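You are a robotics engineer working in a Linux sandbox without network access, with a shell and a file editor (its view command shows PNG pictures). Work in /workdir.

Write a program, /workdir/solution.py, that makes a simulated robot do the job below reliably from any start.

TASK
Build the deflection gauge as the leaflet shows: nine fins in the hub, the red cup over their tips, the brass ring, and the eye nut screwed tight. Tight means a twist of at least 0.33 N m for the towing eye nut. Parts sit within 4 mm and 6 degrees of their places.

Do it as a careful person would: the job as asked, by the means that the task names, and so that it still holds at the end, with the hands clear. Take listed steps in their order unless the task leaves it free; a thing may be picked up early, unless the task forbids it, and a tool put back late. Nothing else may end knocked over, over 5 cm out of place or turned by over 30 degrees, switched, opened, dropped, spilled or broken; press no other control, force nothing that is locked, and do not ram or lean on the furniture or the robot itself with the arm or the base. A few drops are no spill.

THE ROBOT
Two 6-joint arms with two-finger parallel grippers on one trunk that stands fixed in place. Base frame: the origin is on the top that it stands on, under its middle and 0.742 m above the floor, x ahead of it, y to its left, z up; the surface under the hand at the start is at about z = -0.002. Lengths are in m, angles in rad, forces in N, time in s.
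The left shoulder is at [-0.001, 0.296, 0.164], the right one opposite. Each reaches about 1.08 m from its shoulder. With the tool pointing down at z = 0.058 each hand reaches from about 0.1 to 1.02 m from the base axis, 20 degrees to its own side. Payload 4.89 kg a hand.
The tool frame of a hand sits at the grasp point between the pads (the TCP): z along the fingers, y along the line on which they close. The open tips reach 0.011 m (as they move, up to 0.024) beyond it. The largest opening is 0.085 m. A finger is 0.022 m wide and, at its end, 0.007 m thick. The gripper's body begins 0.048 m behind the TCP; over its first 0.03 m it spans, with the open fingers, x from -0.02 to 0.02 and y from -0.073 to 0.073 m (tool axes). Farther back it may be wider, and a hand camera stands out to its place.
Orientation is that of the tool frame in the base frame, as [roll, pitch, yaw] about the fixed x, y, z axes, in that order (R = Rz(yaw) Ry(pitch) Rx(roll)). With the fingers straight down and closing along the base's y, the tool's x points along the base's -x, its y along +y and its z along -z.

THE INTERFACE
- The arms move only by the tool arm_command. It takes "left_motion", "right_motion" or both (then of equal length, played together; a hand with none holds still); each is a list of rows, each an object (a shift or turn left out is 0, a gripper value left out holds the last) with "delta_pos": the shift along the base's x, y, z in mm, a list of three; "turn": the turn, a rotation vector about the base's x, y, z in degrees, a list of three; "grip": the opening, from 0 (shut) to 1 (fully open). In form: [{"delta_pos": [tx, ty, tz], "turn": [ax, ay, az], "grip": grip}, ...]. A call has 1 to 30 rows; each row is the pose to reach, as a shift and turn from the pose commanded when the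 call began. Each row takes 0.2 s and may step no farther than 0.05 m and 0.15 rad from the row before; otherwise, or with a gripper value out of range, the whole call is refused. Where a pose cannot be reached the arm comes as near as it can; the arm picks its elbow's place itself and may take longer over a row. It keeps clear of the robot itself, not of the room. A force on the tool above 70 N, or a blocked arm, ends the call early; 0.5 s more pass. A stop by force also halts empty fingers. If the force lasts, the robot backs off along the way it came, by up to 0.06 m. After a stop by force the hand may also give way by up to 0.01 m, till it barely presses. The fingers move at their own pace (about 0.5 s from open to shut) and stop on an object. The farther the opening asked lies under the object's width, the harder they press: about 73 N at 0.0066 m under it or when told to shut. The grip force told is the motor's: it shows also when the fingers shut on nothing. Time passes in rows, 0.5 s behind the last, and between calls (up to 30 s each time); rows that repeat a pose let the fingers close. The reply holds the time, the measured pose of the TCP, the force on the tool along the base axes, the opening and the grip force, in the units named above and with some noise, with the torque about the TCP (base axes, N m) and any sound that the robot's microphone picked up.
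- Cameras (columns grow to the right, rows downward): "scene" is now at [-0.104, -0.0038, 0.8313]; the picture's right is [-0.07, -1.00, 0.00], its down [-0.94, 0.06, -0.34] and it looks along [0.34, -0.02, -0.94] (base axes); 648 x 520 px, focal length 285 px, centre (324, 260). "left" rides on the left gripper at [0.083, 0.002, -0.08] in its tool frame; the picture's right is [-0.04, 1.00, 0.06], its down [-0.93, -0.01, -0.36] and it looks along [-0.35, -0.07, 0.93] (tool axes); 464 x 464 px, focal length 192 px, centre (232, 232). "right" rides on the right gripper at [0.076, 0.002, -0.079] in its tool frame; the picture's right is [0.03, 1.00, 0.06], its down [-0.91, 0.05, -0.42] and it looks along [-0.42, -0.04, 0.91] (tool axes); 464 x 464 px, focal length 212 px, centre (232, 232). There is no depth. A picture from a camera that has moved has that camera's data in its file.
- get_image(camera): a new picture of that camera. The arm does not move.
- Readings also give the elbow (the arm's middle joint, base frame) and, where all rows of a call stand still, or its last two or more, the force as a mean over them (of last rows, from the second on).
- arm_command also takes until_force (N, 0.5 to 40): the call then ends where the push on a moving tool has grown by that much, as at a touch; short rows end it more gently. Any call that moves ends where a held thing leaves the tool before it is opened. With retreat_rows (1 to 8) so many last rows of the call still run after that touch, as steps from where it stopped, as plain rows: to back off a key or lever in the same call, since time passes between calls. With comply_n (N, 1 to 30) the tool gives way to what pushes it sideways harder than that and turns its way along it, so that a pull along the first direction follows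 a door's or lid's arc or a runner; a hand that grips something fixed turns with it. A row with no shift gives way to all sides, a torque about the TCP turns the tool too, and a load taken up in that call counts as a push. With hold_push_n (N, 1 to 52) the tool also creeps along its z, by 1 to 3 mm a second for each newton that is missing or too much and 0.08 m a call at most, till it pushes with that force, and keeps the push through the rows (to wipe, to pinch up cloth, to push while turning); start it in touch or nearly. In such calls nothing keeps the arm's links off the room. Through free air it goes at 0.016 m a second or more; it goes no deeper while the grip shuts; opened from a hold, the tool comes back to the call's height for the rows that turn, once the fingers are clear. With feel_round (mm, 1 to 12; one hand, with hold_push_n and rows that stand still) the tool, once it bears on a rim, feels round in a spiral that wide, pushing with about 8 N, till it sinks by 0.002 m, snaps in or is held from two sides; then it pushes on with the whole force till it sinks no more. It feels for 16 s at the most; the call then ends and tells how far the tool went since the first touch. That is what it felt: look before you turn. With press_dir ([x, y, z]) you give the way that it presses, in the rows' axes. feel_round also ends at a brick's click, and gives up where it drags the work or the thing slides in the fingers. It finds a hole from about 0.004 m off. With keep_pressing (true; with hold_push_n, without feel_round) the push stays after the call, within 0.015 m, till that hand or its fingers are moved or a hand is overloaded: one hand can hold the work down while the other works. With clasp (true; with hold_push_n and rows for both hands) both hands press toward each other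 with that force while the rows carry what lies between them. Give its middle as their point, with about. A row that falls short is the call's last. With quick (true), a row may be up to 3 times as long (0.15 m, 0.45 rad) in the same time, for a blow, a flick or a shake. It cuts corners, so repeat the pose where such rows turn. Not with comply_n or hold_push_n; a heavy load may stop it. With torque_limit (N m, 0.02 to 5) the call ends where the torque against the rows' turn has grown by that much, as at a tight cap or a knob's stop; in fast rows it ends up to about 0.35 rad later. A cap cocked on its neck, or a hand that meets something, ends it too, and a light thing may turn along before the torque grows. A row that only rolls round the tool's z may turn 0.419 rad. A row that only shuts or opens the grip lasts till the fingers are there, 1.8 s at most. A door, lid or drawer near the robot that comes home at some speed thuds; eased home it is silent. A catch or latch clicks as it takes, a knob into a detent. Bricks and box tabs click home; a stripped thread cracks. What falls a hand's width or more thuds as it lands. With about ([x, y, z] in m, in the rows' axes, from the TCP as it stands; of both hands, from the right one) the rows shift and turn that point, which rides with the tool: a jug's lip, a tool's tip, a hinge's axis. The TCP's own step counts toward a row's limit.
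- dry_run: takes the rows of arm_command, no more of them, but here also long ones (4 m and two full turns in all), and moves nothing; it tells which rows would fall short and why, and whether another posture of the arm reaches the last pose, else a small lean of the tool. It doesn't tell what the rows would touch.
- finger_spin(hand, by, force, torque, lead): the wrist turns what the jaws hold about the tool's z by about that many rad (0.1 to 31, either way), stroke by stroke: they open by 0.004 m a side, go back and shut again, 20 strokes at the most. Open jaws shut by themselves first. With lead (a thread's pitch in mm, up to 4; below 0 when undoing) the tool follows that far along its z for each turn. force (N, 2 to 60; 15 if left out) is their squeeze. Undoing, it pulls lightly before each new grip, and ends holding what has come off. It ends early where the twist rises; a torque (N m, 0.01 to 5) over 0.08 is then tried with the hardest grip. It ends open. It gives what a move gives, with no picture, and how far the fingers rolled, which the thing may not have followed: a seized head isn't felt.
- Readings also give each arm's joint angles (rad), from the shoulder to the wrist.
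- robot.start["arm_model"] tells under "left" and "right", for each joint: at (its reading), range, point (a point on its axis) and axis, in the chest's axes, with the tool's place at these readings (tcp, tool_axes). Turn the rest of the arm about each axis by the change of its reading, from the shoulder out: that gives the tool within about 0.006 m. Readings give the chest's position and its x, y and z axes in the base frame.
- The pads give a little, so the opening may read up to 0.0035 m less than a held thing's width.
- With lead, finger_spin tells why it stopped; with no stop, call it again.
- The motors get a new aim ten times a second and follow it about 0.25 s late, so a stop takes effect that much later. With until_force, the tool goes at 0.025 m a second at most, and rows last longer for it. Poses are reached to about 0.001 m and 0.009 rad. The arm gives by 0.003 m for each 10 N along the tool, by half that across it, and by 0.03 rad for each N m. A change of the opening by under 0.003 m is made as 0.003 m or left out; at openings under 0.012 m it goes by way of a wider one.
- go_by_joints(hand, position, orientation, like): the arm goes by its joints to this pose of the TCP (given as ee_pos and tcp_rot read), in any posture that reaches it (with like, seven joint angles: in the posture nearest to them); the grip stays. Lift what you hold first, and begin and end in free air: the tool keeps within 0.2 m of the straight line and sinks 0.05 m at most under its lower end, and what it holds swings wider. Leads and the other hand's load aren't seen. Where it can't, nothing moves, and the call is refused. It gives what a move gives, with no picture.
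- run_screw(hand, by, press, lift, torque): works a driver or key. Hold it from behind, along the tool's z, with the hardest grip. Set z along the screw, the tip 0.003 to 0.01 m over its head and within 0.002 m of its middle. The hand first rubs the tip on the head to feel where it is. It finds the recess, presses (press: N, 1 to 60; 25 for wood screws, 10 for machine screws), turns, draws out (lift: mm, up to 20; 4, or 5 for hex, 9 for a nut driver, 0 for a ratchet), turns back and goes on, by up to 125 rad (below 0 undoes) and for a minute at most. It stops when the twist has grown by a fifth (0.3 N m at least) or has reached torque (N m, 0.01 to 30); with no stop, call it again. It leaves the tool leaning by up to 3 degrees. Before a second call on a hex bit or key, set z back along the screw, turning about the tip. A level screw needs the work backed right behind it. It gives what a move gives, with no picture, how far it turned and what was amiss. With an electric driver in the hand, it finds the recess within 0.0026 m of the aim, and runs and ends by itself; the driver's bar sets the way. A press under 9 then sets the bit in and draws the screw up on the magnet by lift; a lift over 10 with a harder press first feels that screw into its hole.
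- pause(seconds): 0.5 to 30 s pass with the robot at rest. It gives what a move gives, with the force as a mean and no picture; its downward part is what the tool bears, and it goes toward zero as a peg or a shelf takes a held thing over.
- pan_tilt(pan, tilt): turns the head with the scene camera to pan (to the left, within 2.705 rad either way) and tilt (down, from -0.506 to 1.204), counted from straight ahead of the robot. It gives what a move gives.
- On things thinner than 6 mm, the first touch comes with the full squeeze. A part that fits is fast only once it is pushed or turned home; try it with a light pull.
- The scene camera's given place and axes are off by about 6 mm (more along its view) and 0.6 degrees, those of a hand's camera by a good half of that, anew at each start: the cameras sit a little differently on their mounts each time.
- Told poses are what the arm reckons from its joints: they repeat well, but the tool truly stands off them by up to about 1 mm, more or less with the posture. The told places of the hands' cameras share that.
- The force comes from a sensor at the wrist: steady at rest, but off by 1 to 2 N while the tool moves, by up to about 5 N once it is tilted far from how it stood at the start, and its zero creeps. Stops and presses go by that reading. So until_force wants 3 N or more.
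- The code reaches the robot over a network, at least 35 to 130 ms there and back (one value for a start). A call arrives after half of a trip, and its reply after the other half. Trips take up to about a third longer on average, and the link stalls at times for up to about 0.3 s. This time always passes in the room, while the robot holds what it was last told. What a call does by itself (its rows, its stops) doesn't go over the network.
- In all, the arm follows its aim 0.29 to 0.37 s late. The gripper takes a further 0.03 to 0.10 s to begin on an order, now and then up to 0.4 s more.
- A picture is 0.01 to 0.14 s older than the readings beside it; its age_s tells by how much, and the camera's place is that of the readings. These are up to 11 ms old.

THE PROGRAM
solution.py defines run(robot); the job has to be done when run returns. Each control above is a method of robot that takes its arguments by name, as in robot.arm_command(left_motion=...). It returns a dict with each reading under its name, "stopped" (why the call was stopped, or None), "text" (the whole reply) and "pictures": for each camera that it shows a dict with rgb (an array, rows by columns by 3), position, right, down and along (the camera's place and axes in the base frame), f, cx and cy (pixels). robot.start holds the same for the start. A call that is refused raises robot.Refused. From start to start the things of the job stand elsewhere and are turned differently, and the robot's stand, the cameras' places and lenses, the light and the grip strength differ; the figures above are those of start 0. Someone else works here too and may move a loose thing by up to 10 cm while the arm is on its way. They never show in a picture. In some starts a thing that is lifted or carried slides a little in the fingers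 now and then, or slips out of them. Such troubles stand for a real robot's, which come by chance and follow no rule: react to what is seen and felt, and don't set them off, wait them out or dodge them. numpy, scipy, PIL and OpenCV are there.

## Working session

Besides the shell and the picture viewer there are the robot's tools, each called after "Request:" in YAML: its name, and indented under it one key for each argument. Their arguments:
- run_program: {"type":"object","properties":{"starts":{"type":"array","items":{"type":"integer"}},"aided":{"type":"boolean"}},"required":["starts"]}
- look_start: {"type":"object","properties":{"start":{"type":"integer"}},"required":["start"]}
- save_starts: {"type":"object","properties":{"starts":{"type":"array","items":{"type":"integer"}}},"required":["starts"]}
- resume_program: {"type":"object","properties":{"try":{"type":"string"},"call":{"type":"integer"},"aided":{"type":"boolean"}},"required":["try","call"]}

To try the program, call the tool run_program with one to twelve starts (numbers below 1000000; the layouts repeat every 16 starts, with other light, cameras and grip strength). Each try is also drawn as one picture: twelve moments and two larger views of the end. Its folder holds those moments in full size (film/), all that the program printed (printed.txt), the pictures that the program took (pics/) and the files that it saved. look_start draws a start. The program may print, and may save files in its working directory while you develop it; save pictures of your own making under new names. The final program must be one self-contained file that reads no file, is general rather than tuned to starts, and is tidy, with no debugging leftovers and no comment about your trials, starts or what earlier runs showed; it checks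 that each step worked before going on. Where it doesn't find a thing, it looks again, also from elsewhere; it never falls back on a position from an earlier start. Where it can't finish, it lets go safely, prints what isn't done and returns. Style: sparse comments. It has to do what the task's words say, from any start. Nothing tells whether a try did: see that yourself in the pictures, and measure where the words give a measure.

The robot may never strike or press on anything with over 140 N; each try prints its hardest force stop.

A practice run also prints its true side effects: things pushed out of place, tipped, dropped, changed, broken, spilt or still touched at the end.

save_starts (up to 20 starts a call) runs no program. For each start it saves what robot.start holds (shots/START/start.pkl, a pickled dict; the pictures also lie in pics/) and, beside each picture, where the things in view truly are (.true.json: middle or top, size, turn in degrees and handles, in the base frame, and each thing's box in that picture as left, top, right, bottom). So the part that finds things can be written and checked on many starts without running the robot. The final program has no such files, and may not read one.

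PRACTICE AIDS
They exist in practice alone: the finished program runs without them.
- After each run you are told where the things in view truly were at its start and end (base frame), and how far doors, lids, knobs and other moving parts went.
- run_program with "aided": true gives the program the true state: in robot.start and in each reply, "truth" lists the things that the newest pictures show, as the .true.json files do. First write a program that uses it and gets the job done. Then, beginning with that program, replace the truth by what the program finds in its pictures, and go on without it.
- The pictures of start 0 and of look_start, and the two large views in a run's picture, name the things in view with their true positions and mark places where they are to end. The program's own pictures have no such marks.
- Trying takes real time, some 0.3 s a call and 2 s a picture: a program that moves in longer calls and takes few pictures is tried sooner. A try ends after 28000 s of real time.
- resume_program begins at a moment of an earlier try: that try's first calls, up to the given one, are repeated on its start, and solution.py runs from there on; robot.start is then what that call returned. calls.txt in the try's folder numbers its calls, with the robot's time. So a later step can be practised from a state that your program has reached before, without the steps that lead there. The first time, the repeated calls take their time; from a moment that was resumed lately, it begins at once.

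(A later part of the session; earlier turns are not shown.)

View /workdir/dev/a.png

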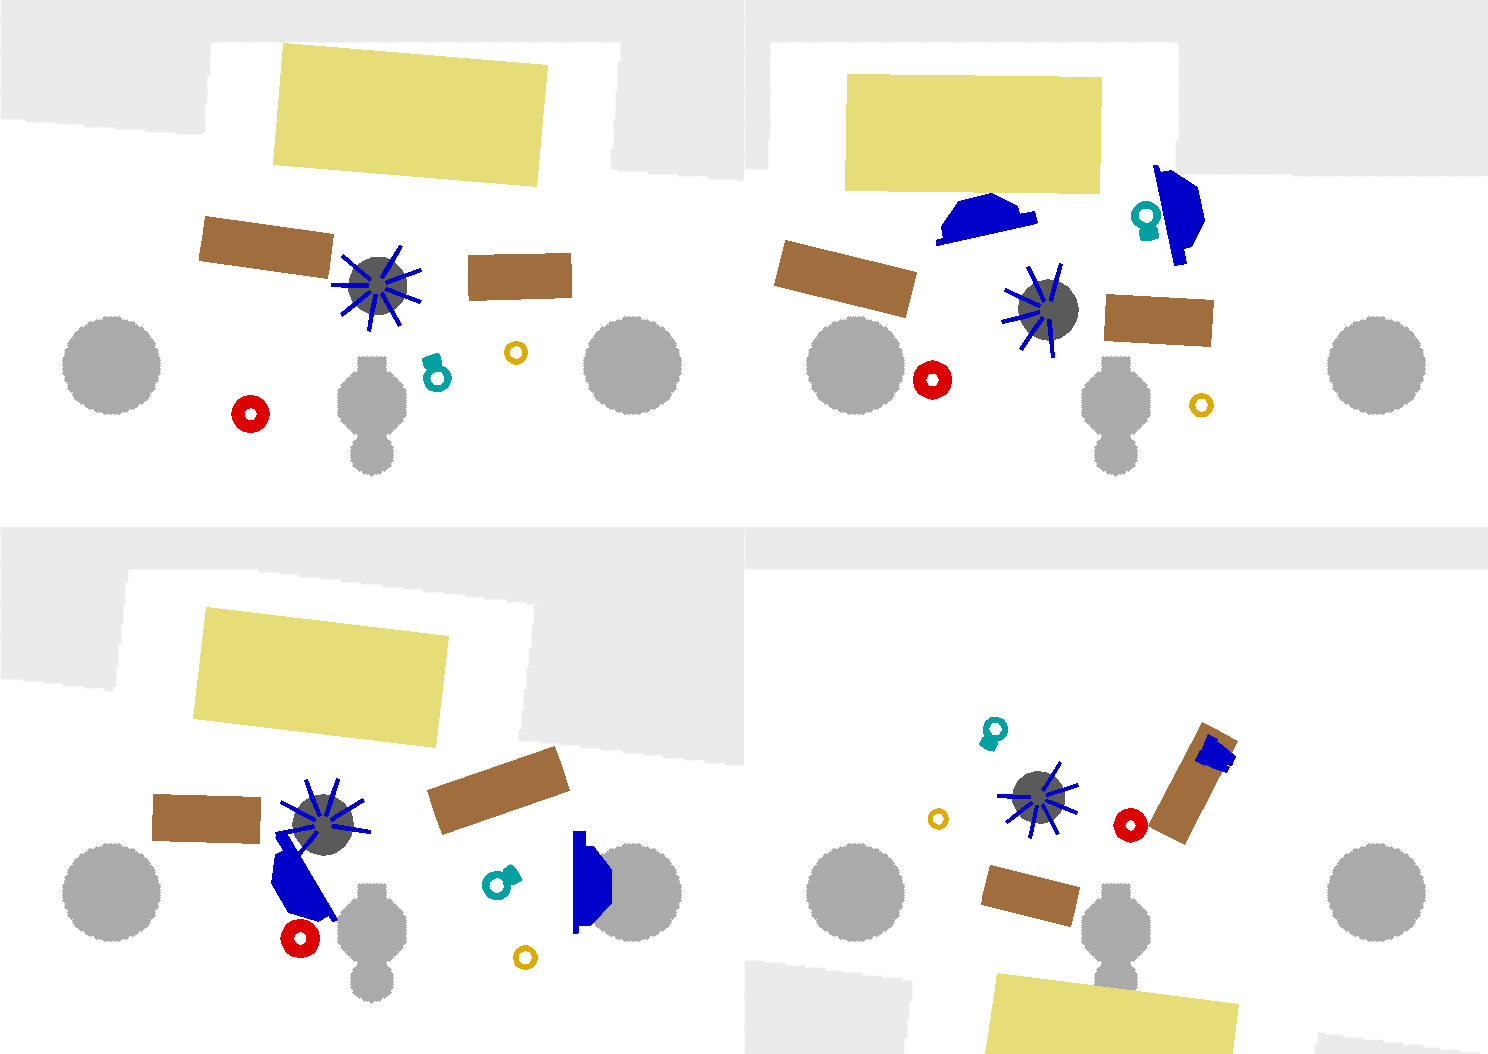

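```bash
cd /workdir; wc -l src/*.py; cat dev/mk.sh; ls runs | tail -20
```

```text
   149 src/a_kin.py
   222 src/b_room.py
   117 src/c_shapes.py
   313 src/d_sight.py
   225 src/e_find.py
   245 src/f_things.py
   218 src/g_arm.py
   246 src/h_cell.py
   462 src/i_job.py
  2197 total
#!/bin/bash
# mk.sh [final] | [-r RUN CALL] [extra.py]   (CALL: a step start or a picture's call)
cd /workdir
if [ "$1" = final ]; then cat src/?_*.py > solution.py; exit; fi
cat src/?_*.py dev/wrap.py > solution.py
if [ "$1" = -r ]; then python -c "
import pickle,zlib,base64
S=pickle.load(open('$2/state.pkl','rb'))
if $3 in S: s=S[$3]
else: s=(S[max([k for k in S if k<$3])][0] if S else 0,[p for p in pickle.load(open('$2/pics.pkl','rb')) if p['n']==$3][0]['state'])
s=(${STEP:-s[0]},s[1])
print('RESUME=',base64.b64encode(zlib.compress(pickle.dumps(s)))); print('CTX[\"n\"]=$3')" >> solution.py; shift 3; fi
for f in "$@"; do cat $f >> solution.py; done
python -m py_compile solution.py
032_start62
032_start63
032_start64
032_start65
032_start66
032_start67
032_start68
032_start69
033_start65
033_start66
033_start67
033_start68
033_start69
033_start70
033_start71
033_start72
033_start73
033_start74
033_start75
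033_start77
```

```bash
cd /workdir; cat src/a_kin.py src/b_room.py src/g_arm.py
```

```text
"""Builds the deflection gauge: nine fins, the red cup, the brass ring and the eye nut."""
import collections
import functools
import itertools
import operator

import cv2
import numpy as np
from scipy import ndimage, optimize
from scipy.spatial.transform import Rotation

HANDS = ("left", "right")
OTHER = {"left": "right", "right": "left"}
X, Y, Z = np.eye(3)
first = operator.itemgetter(0)


# ---------------------------------------------------------------- poses

def unit(v):
    v = np.asarray(v, float)
    return v / np.maximum(np.linalg.norm(v, axis=-1, keepdims=True), 1e-12)


def turn(vector):
    return Rotation.from_rotvec(vector).as_matrix()


def turn_vector(matrix):
    return Rotation.from_matrix(matrix).as_rotvec()


def wrap(angle, period=2 * np.pi):
    return (angle + period / 2) % period - period / 2


def pose(place=(0, 0, 0), axes=np.eye(3)):
    T = np.eye(4)
    T[:3, :3], T[:3, 3] = axes, place
    return T


def flat_pose(x, y, z, yaw):
    return pose((x, y, z), turn(Z * yaw))


def axes_from(x, z):
    z = unit(z)
    x = unit(x - z * (x @ z))
    return np.column_stack([x, np.cross(z, x), z])


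def inverse(T):
    return pose(-T[:3, :3].T @ T[:3, 3], T[:3, :3].T)


def apply(T, points):
    return np.asarray(points, float) @ T[:3, :3].T + T[:3, 3]


def grown(T, size):
    return pose(T[:3, 3] * size, T[:3, :3])


def shifted(T, shift):
    return pose(T[:3, 3] + shift, T[:3, :3])


def turned_about(T, point, vector):
    R = turn(vector)
    return pose(point + R @ (T[:3, 3] - point), R @ T[:3, :3])


def yaw_of(T):
    return np.arctan2(T[1, 0], T[0, 0])


def gap(A, B):
    """Distance and angle between two poses."""
    return np.linalg.norm(A[:3, 3] - B[:3, 3]), np.linalg.norm(turn_vector(A[:3, :3] @ B[:3, :3].T))


def line(A, B, step=0.01, angle=0.1):
    """Poses along the straight way from A (left out) to B."""
    shift, vector = B[:3, 3] - A[:3, 3], turn_vector(B[:3, :3] @ A[:3, :3].T)
    n = int(max(1, np.ceil(np.linalg.norm(shift) / step), np.ceil(np.linalg.norm(vector) / angle)))
    return [pose(A[:3, 3] + shift * k / n, turn(vector * k / n) @ A[:3, :3]) for k in range(1, n + 1)]


def tool_down(place, camera_yaw, pitch=0.0, roll=0.0):
    """Tool pointing down, its camera toward camera_yaw; pitch leans the wrist toward the camera."""
    R = turn(Z * camera_yaw) @ turn(Y * pitch) @ turn(X * roll) @ np.diag([1.0, -1.0, -1.0])
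    return pose(place, R)


# ---------------------------------------------------------------- the arms

SHOULDER = np.array([0.06, -0.42, 0.164])  # the left arm mirrors the right one
UPPER_ARM, FOREARM, SIDE_STEP, WRIST, HAND = 0.425, 0.392, 0.134, 0.1, 0.242
JOINT_LOW = np.array([-2.93, -1.62, 0.2, -1.11, 0.3, -3.01])
JOINT_HIGH = np.array([2.93, 1.91, 2.82, 4.72, 2.84, 3.01])
MIRROR = {"right": np.ones(3), "left": np.array([1.0, -1.0, 1.0])}
FULL_OPEN = 0.085


def chain(hand, q):
    """Four points and three directions along the arm, and the tool's pose, for joint rows q."""
    q = np.atleast_2d(q)
    q1, q2, q3, q4, q5, q6 = q.T[:, :, None]
    ahead, side = np.cos(q1) * X + np.sin(q1) * Y, np.cos(q1) * Y - np.sin(q1) * X
    elbow = SHOULDER + UPPER_ARM * (np.sin(q2) * ahead + np.cos(q2) * Z)
    wrist = elbow + FOREARM * (np.sin(q2 + q3) * ahead + np.cos(q2 + q3) * Z)
    link = np.cos(q2 + q3 - q4) * ahead - np.sin(q2 + q3 - q4) * Z
    centre = wrist + SIDE_STEP * side + WRIST * link
    z = np.cos(q5) * side + np.sin(q5) * np.cross(side, link)
    x = -np.cos(q6) * link - np.sin(q6) * np.cross(z, link)
    m = MIRROR[hand]
    T = np.tile(np.eye(4), (len(q), 1, 1))
    T[:, :3, 0], T[:, :3, 1], T[:, :3, 2] = x * m, np.cross(z * m, x * m), z * m
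    T[:, :3, 3] = (centre + HAND * z) * m
    shoulder = np.broadcast_to(SHOULDER, elbow.shape)
    return np.stack([shoulder, elbow, wrist, centre, side, link, ahead], 1) * m, T


def tool_at(hand, q):
    return chain(hand, q)[1][0]


def joints_for(hand, T):
    """Joint angles for a tool pose with the arm ahead and the elbow up, or None."""
    m = MIRROR[hand]
    x, z = T[:3, 0] * m, T[:3, 2] * m
    centre = T[:3, 3] * m - HAND * z - SHOULDER
    radius = np.hypot(*centre[:2])
    if radius < SIDE_STEP + 0.02:
        return None
    q1 = wrap(np.arctan2(centre[1], centre[0]) - np.arcsin(SIDE_STEP / radius))
    ahead, side = np.array([np.cos(q1), np.sin(q1), 0]), np.array([-np.sin(q1), np.cos(q1), 0])
    link = unit(np.cross(z, side))
    wrist = centre - WRIST * link
    out, up = wrist @ ahead, wrist[2]
    bend = (out ** 2 + up ** 2 - UPPER_ARM ** 2 - FOREARM ** 2) / (2 * UPPER_ARM * FOREARM)
    if abs(bend) > 1:
        return None
    q3 = np.arccos(bend)
    q2 = np.arctan2(out, up) - np.arctan2(FOREARM * np.sin(q3), UPPER_ARM + FOREARM * bend)
    q4 = wrap(q2 + q3 - np.arctan2(-link[2], link @ ahead) - 1.8) + 1.8
    q = np.array([q1, q2, q3, q4, np.arccos(np.clip(z @ side, -1, 1)), np.arctan2(-x @ np.cross(z, link), -x @ link)])
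    return q if np.all((q > JOINT_LOW) & (q < JOINT_HIGH)) else None


# ---------------------------------------------------------------- clearance and paths

def block(T, half, rim=0.0):
    return inverse(T), np.array(half, float), rim, False


def drum(x, y, low, high, radius):
    return inverse(pose((x, y, (low + high) / 2))), np.array([radius, 1.0, (high - low) / 2]), 0.0, True


def rod(a, b, radius):
    a, b = np.array(a, float), np.array(b, float)
    across = Y if abs(unit(b - a)[1]) < 0.9 else X
    return block(pose((a + b) / 2, axes_from(across, b - a)), (0, 0, np.linalg.norm(b - a) / 2), radius)


def solid_distances(points, solids):
    """Signed distance from each point to each solid."""
    frames, half, rim, is_round = (np.array(column, np.float32) for column in zip(*solids))
    flat = points.reshape(-1, 3).astype(np.float32)
    x, y, z = (np.abs(flat @ frames[:, k, :3].T + frames[:, k, 3]) for k in range(3))
    rounds = is_round > 0
    x[:, rounds], y[:, rounds] = np.hypot(x[:, rounds], y[:, rounds]), 0
    x, y, z = x - half[:, 0], y - half[:, 1], z - half[:, 2]
    outside = np.sqrt(np.maximum(x, 0) ** 2 + np.maximum(y, 0) ** 2 + np.maximum(z, 0) ** 2)
    inside = np.minimum(np.maximum(np.maximum(x, y), z), 0)
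    return (outside + inside - rim).reshape(*points.shape[:-1], -1)


def clearances(grid, solids):
    """Signed distance from each point of a grid to the nearest solid."""
    return np.array([solid_distances(row, solids).min(-1) for row in grid])


TRUNK = [
    rod((-0.008, 0, 0.13), (-0.17, 0, 0.8), 0.022),
    rod((-0.18, 0, 0.88), (-0.12, 0, 0.87), 0.09),
    block(pose((-0.018, 0, 0.118)), (0.094, 0.024, 0.016)),
    drum(-0.082, 0, 0.1, 0.14, 0.034),
    drum(0, 0, 0, 0.1, 0.056),
]
FEET = {hand: [drum(0.06, y, 0, 0.225, 0.062), drum(0.06, y, 0, 0.05, 0.077)]
        for hand, y in (("left", 0.42), ("right", -0.42))}
FIXED = TRUNK + FEET["left"] + FEET["right"]
BOUNDS = ([block(pose((x, 0, 0.5)), (0.3, 2, 1)) for x in (-0.66, 0.88)]
          + [block(pose((0, y, 0)), (1, 0.3, 0.3)) for y in (-1.0, 1.0)])


def arm_ball_table():
    """Each ball of an arm as weights on the rows that chain gives, with its radius."""
    balls = [((1, 0, 0, 0, s, 0, 0), 0.061) for s in (0.07, 0.11, 0.145)]
    balls += [((1, 0, 0, 0, 0.178, 0, s), 0.03) for s in (-0.032, 0.032)]
    balls += [((1 - t, t, 0, 0, 0.138, 0, 0), 0.06 if abs(t - 0.5) > 0.25 else 0.052) for t in np.arange(1, 8) / 8]
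    balls += [((0, 1, 0, 0, s, 0, 0), 0.066) for s in (0.15, 0.085, 0.02)]
    balls += [((0, 1 - t, t, 0, 0.007, 0, 0), 0.046) for t in np.arange(1, 8) / 8]
    balls += [((0, 0, 1, 0, s, 0, 0), 0.046) for s in (-0.015, 0.03, 0.08)]
    balls += [((0, 0, 1, 0, SIDE_STEP, s, 0), 0.046) for s in (-0.02, 0.02, 0.06)]
    return np.array([weights for weights, _ in balls]), np.array([radius for _, radius in balls])


ARM_WEIGHTS, ARM_RADII = arm_ball_table()
UPPER_BALLS, FOREARM_BALLS = 15, 22


def finger_reach(opening):
    """How far the finger tips stand beyond the TCP."""
    return np.sqrt(0.0575 ** 2 - (opening / 2 - 0.0055) ** 2) - 0.033


def hand_balls(opening):
    """Balls (x, y, z, radius) in the tool's frame that fill wrist, gripper, camera and fingers."""
    inner, tip = opening / 2, finger_reach(opening)
    knuckle = 0.0552 + 0.16 * inner, -0.0633 - 0.55 * inner
    balls = [(0, 0, z, 0.045) for z in (-0.26, -0.22, -0.18, -0.145, -0.115)]
    balls += [(0.048, 0, -0.105, 0.014), (0.076, 0, -0.093, 0.025)]
    for side in (-1, 1):
        half = [(x, inner + 0.0037, tip - z, 0.005) for x in (-0.007, 0, 0.007) for z in (0.004, 0.012, 0.02)]
        half += [(x, inner + y, tip - z, r) for x in (-0.006, 0.006)
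                 for y, z, r in ((0.006, 0.03, 0.008), (0.012, 0.042, 0.011), (0.025, 0.052, 0.011))]
        half += [(x, 0.0132 + t * (inner - 0.0057), -0.0773 + t * (tip + 0.033), 0.01)
                 for x in (-0.011, 0.011) for t in (0.3, 0.65, 1)]
        half += [(0, (inner + 0.025 + knuckle[0]) / 2, (tip - 0.052 + knuckle[1]) / 2, 0.016)]
        half += [(0, *knuckle, 0.017), (0, 0.02, -0.092, 0.03)]
        balls += [(x, side * y, z, r) for x, y, z, r in half]
    return np.array(balls)


def arm_balls(hand, q, tool_balls):
    rows, T = chain(hand, q)
    at_tool = tool_balls[:, :3] @ T[:, :3, :3].transpose(0, 2, 1) + T[:, None, :3, 3]
    return np.concatenate([ARM_WEIGHTS @ rows, at_tool], 1), np.concatenate([ARM_RADII, tool_balls[:, 3]])


def arm_solids(hand, q, opening):
    """A resting arm as solids."""
    rows, T = chain(hand, q)
    (shoulder, elbow, wrist, centre, side, link, _), T = rows[0], T[0]
    tip = finger_reach(opening)
    return [
        rod(shoulder, shoulder + 0.15 * side, 0.066),
        rod(shoulder + 0.138 * side, elbow + 0.138 * side, 0.058),
        rod(elbow + 0.02 * side, elbow + 0.15 * side, 0.066),
        rod(elbow + 0.007 * side, wrist + 0.007 * side, 0.046),
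        rod(wrist - 0.015 * side, wrist + SIDE_STEP * side, 0.046),
        rod(centre - 0.12 * link, centre, 0.046),
        rod(*apply(T, [(0, 0, -0.26), (0, 0, -0.11)]), 0.045),
        rod(*apply(T, [(0.05, 0, -0.1), (0.076, 0, -0.093)]), 0.025),
        block(T @ pose((0, 0, -0.062)), (0.02, 0.075, 0.035)),
        block(T @ pose((0, 0, tip - 0.025)), (0.013, opening / 2 + 0.015, 0.025)),
    ]


class Space:
    """Where one arm may be, given the solids of the room and of the rest of the robot."""

    def __init__(self, hand, tool_balls, room, robot, blocked=()):
        self.hand, self.tool_balls, self.blocked = hand, tool_balls, blocked
        self.room, self.robot = room, robot + TRUNK + FEET[OTHER[hand]]

    def gaps(self, q):
        """For joint rows q, the gaps of the arm's sections to the room's solids and to the robot itself."""
        centres, radii = arm_balls(self.hand, q, self.tool_balls)
        n, k = len(centres), len(self.room)
        outer = solid_distances(centres, self.room + self.robot + FEET[self.hand]) - radii[:, None]
        outer[:, :UPPER_BALLS, -2:] = 1.0
        outer[:, UPPER_BALLS:FOREARM_BALLS + 2, :k] -= 0.016  # the forearm is bulkier than it looks
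        outer = np.minimum.reduceat(outer, (0, UPPER_BALLS, len(ARM_RADII) + 4), axis=1)
        far, near = slice(FOREARM_BALLS, None), slice(FOREARM_BALLS)
        own = np.linalg.norm(centres[:, far, None] - centres[:, None, near], axis=-1) - radii[far, None] - radii[near]
        own[:, :len(ARM_RADII) + 3 - FOREARM_BALLS, UPPER_BALLS:] = 1.0
        return outer[:, :, :k].reshape(n, -1), np.hstack([outer[:, :, k:].reshape(n, -1), own.min((1, 2))[:, None]])

    def margins(self, q):
        """Along joint rows q, the least gap to anything and that to the robot's other parts."""
        room, robot = self.gaps(q)
        room[:, ::len(self.room)] *= 5  # the bench, which is the room's first solid, may come closest
        return min(room.min(), robot.min() - 0.008), robot[:, :-1].min()

    def leeway(self, q):
        return self.margins(q)[0]

    def admits(self, q, start, margin):
        """Whether joint rows q keep a margin, or at least the gaps that the arm has at the start."""
        return all(np.all(g >= np.minimum(least - 0.001, margin)) for g, least in zip(self.gaps(q), self.gaps(start)))

    def straight(self, poses):
        """Joint rows for poses that follow one another, or None where the arm cannot follow."""
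        rows = [joints_for(self.hand, T) for T in poses]
        if any(q is None for q in rows) or (len(rows) > 1 and np.abs(np.diff(rows, axis=0)).max() > 0.6):
            return None
        return None if any(joint_travel(q, shunned) < 0.03 for q in rows for shunned in self.blocked) else np.array(rows)

    def path(self, start, goal, rng):
        """Corners in joint space of a free way from start to goal, or None."""
        for margin, effort in ((0.025, 0), (0.014, 0), (0.02, 200), (0.007, 400)):
            corners = self.search(start, goal, rng, margin, effort)
            if corners:
                return corners
        return None

    def search(self, start, goal, rng, margin, effort):
        need = [np.minimum(g.min(0) - 0.002, margin) for g in self.gaps(np.array([start, goal]))]

        def free(a, b):
            n = int(np.ceil(joint_travel(a, b) / 0.02)) + 1
            rows = np.linspace(b, a, n, endpoint=False)
            for shunned in self.blocked:
                if min(joint_travel(q, shunned) for q in rows) < min(0.1, joint_travel(start, shunned) - 0.002):
                    return False
            for part in (rows[::5], np.delete(rows, slice(None, None, 5), 0)):
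                if len(part) and not all(np.all(g >= least) for g, least in zip(self.gaps(part), need)):
                    return False
            return True

        if free(start, goal):
            return [start, goal]
        ends = [tool_at(self.hand, q) for q in (start, goal)]
        trees = [[(start, None)], [(goal, None)]]
        for tree, T in zip(trees, ends):
            for rise in (0.05, 0.1, 0.17, 0.25, 0.33):
                q = joints_for(self.hand, shifted(T, Z * rise))
                if q is None or not free(tree[-1][0], q):
                    break
                tree.append((q, tree[-1]))
        pairs = sorted(itertools.product(*map(enumerate, trees)), key=lambda p: p[0][0] + p[1][0])
        link = next(((a, b) for (_, a), (_, b) in pairs[1:] if free(a[0], b[0])), None)
        for k in range(effort):
            if link:
                break
            mine, theirs = trees[k % 2], trees[1 - k % 2]
            aim = start + (goal - start) * rng.uniform(-0.2, 1.2, 6) + rng.normal(0, 0.5, 6)
            aim = np.clip(aim, JOINT_LOW, JOINT_HIGH)
            near = min(mine, key=lambda node: joint_travel(node[0], aim))
            q = near[0] + (aim - near[0]) * min(1.0, 0.35 / joint_travel(near[0], aim))
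            same = joints_for(self.hand, tool_at(self.hand, q))
            if same is None or np.abs(same - q).max() > 0.01 or not free(near[0], q):
                continue
            mine.append((q, near))
            other = min(theirs, key=lambda node: joint_travel(node[0], q))
            if free(q, other[0]):
                link = (other, mine[-1]) if k % 2 else (mine[-1], other)
        if not link:
            return None
        corners = list(ancestors(link[0]))[::-1] + list(ancestors(link[1]))
        short, k = [start], 0
        while k < len(corners) - 1:
            k = next((j for j in range(len(corners) - 1, k + 1, -1) if free(corners[k], corners[j])), k + 1)
            short.append(corners[k])
        return short


def joint_travel(a, b):
    """About how far the arm's parts move between two postures."""
    return np.linalg.norm((a - b) * (0.75, 0.75, 0.55, 0.35, 0.3, 0.12)) + 1e-9


def ancestors(node):
    while node:
        yield node[0]
        node = node[1]


# ---------------------------------------------------------------- moving the arms

HIGH = 0.35
GIVE = np.array([0.15, 0.15, 0.3]) * MM  # for each newton on a tool that points down


class Mishap(Exception):
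    """A step that went wrong; another attempt may mend it."""


def eased(hand, a, b):
    """Calls' worth of tool poses that lead from one posture to another, each ending at rest."""
    count = 2
    while count < 29:
        t = np.linspace(0, 1, count + 1)[:, None]
        poses = chain(hand, a + (b - a) * (0.4 * t + 0.6 * t * t * (3 - 2 * t)))[1]
        excess = np.max([np.divide(gap(A, B), (0.046, 0.14)) for A, B in zip(poses, poses[1:])])
        if excess <= 1:
            if max(gap(poses[0], T)[1] for T in poses) > 2.8:
                break
            return [list(poses[1:])]
        count = max(count + 1, int(count * excess))
    return eased(hand, a, (a + b) / 2) + eased(hand, (a + b) / 2, b)


class Arm:
    CAMERA, GAZE = np.array([0.08, 0, -0.08]), unit((-0.2, 0, 1))

    def __init__(self, cell, hand):
        self.cell, self.hand = cell, hand
        self.mount, self.seating, self.blocked = np.eye(4), True, []
        self.load = self.hold = self.least_width = None

    @property
    def other(self):
        return self.cell.arms[OTHER[self.hand]]

    def reads(self, name):
        return np.array(self.cell.now[f"{self.hand}_{name}"], float)

    @property
    def tool(self):
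        return pose(self.reads("ee_pos"), Rotation.from_euler("xyz", self.reads("tcp_rot")).as_matrix())

    @property
    def joints(self):
        return np.delete(self.reads("joint angles"), 2)

    @property
    def width(self):
        return float(np.clip(self.reads("width"), 0, FULL_OPEN))

    @property
    def roll_left(self):
        """How far the wrist can still turn clockwise."""
        return 2.85 - self.joints[5] * MIRROR[self.hand][1]

    def balls(self, q=None):
        centres, radii = arm_balls(self.hand, self.joints if q is None else q, hand_balls(self.width))
        return np.column_stack([centres[0], radii])

    def carry(self, thing, hold=None):
        self.load, self.hold, self.least_width = thing, hold, 0.5 * self.width
        if thing:
            thing.T = self.tool @ hold

    def space(self, opening=None, skip=(), load=None, hold=None, alone=False):
        """The room for this arm; alone leaves out the other arm, which can step aside."""
        load, hold, other = load or self.load, self.hold if hold is None else hold, self.other
        balls = hand_balls(self.width if opening is None else opening)
        if load and load not in skip:
            balls = np.vstack([balls, load.balls(hold)])
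        robot = [] if alone else arm_solids(other.hand, other.joints, other.width)
        return Space(self.hand, balls, self.cell.room([load, *skip]), robot, self.blocked)

    def rows(self, poses, opening=None):
        start, rows, last = self.tool, [], np.zeros(3)
        for T in poses:
            vector = turn_vector(T[:3, :3] @ start[:3, :3].T)
            turns = vector + np.array([[-1], [0], [1]]) * 2 * np.pi * unit(vector)
            last = turns[np.linalg.norm(turns - last, axis=1).argmin()]
            rows.append({"delta_pos": ((T - start)[:3, 3] / MM).tolist(), "turn": np.degrees(last).tolist()})
            if opening is not None:
                rows[-1]["grip"] = float(np.clip(opening / FULL_OPEN, 0, 1))
        return {f"{self.hand}_motion": rows}

    def play(self, poses, opening=None, **options):
        """Leads the tool through poses; tells whether it got to their end without a stop."""
        self.cell.now = self.cell.robot.arm_command(**self.rows([*poses, poses[-1]], opening), **options)
        if "blocked" in (self.cell.now["stopped"] or ""):
            self.blocked.append(self.joints)
        for arm in self.cell.arms.values():
            if arm.load:
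                thing, thing.T = arm.load, arm.tool @ arm.hold
                if arm.width < arm.least_width:
                    arm.carry(None)
                    self.cell.lose(thing, "slipped out of the fingers")
        return not self.cell.now["stopped"]

    def move(self, T, step=0.02, **options):
        distance, angle = gap(self.tool, T)
        return self.play(line(self.tool, T, max(step, distance / 28), max(0.1, angle / 28)), **options)

    def shift(self, by, step=0.02, **options):
        return self.move(shifted(self.tool, by), step, **options)

    def relax(self, free):
        """Gives way to the force that the tool has taken up since its sensor read free."""
        self.shift((self.reads("contact_force") - free) * GIVE)

    def grip(self, opening):
        if abs(opening - self.width) > 0.002:
            self.play([self.tool] * 3, opening)

    def can_follow(self, way, onward):
        some = way[::-1][::int(np.ceil(len(way) / (30 - len(onward))))][::-1]
        try:
            return "every row" in self.cell.robot.dry_run(**self.rows([*some, *onward]))["text"]
        except self.cell.robot.Refused:
            return False

    def travel(self, q, onward=()):
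        """Goes to a posture by a free way, if there is one and the onward poses can follow."""
        space = self.space()
        if self.load:  # a load may slide down on the way
            lower = inverse(self.tool) @ shifted(self.load.T, -Z * 0.02)
            space.tool_balls = np.vstack([space.tool_balls, self.load.balls(lower)])
        corners = space.path(self.joints, q, self.cell.rng)
        if corners is None:
            return False
        calls = [poses for a, b in zip(corners, corners[1:]) for poses in eased(self.hand, a, b)]
        if not self.can_follow(list(itertools.chain(*calls)), onward):
            return False
        self.follow(calls)
        return True

    def rise(self):
        for height in (HIGH + 0.05, HIGH, HIGH - 0.07):
            q = joints_for(self.hand, shifted(self.tool, Z * (height - self.tool[2, 3])))
            if self.tool[2, 3] > height - 0.02 or q is not None and self.space().admits(q, self.joints, 0.015) and self.travel(q):
                return

    def follow(self, calls):
        """Plays a planned way; where something unseen blocks it, backs off and shuns that spot from then on."""
        for poses in calls:
            way = [self.tool] + line(self.tool, poses[0], 0.045, 0.14) + poses[1:]
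            if not self.play(way[1:]) or gap(self.tool, way[-1])[0] > 0.008:
                k = max(1, np.argmin([np.dot(gap(self.tool, T), (1, 0.2)) for T in way]))
                self.blocked += [q for q in (joints_for(self.hand, T) for T in way[k:k + 4]) if q is not None]
                self.move(way[max(k - 2, 0)])
                raise Mishap(f"the {self.hand} arm was held up on its way")

    def reach(self, poses, opening=None):
        """Goes to the first of some poses, with the other arm out of the way of them all."""
        space = self.space(opening, alone=True)
        rows = space.straight(poses)
        if rows is None or not self.can_swing(rows[0, 0]):
            return False
        if not self.other.load and not self.other.make_room(*arm_balls(self.hand, rows, space.tool_balls)):
            return False
        if not self.travel(rows[0], poses[1:] + [shifted(poses[-1], 0.003 * out) for out in spokes(4)[1:]]):
            return False
        if opening is not None:
            self.grip(opening)
        return True

    def can_swing(self, to):
        """Whether the low shoulder clears the things on the bench while the first joint turns to an angle."""
        rows = np.tile(self.joints, (int(abs(to - self.joints[0]) / 0.08) + 2, 1))
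        rows[:, 0] = np.linspace(rows[0, 0], to, len(rows))
        centres, radii = arm_balls(self.hand, rows, np.zeros((0, 4)))
        gaps = (solid_distances(centres[:, :5], self.cell.room([self.load])) - radii[:5, None]).min(1)
        return np.all(gaps >= np.minimum(0.006, gaps[0] - 0.001))

    def make_room(self, centres, radii):
        """Steps away from where the other arm's balls will be."""
        def clearance(q):
            return min((solid_distances(centres, arm_solids(self.hand, q, self.width)) - radii[:, None]).min(), 0.08)

        now, space = self.joints, self.space()
        if clearance(now) > 0.05:
            return True
        rests = [np.array([q1, q2, q3, q2 + q3, np.pi / 2, 0.9 * now[5]])
                 for q1 in (now[0], *np.arange(-1.2, 1.7, 0.2)) if self.can_swing(q1)
                 for q2, q3 in ((-0.6, 2.0), (-0.3, 1.5), (-0.6, 1.6), (0, 1.1), (-0.4, 1.0))]
        rests = [q for q in rests if clearance(q) > max(clearance(now) + 0.005, 0.012) and space.leeway(q) > 0.008]
        rests.sort(key=lambda q: joint_travel(q, now) - 30 * clearance(q))
        return any(self.travel(q) for q in rests[:5]) or clearance(now) > 0.012

    def picture(self):
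        picture = self.cell.robot.get_image(camera=self.hand)["pictures"][self.hand]
        return View(picture, self.hand, self.mount, np.vstack([self.balls(), self.other.balls()]))

    def look(self, point, radius, distances, merit, skip=()):
        """A view of what lies around a point, from a direction of high merit; None if there is no room for it."""
        space, now, options = self.space(), self.joints, []
        screens, rim = self.cell.solids(skip) + space.robot, point + spokes(8) * radius
        for rise, out, distance in itertools.product((0.15, 0.5, 0.85, 1.2), spokes(10)[1:], distances):
            back = np.cos(rise) * out + np.sin(rise) * Z
            eye = point + back * distance
            rays = rim + np.arange(0.04, distance, 0.01)[:, None, None] * unit(eye - rim)
            shown = (solid_distances(rays, screens).min((0, 2)) > 0.003).mean()
            if merit(back) > 0 and shown > 0.4:
                for roll in spokes(8)[1:]:
                    R = axes_from(Z, -back) @ axes_from(roll, Z) @ axes_from(X, self.GAZE).T
                    q = joints_for(self.hand, pose(eye - R @ self.CAMERA, R))
                    if q is not None:
                        options.append((0.5 * joint_travel(q, now) + 4 * distance - 2 * merit(back) - 3 * shown, q))
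        options.sort(key=first)
        free = (q for _, q in options if space.admits(q, now, 0.018) and self.can_swing(q[0]) and self.sees(q, point))
        return self.picture() if any(self.travel(q) for q in itertools.islice(free, 4)) else None

    def sees(self, q, point):
        eye = apply(tool_at(self.hand, q), self.CAMERA)
        rays = unit(point + spokes(4) * 0.015 - eye)
        return ball_ranges(eye, rays, np.vstack([self.balls(q), FIXED_BALLS])).min() > np.linalg.norm(point - eye)
```

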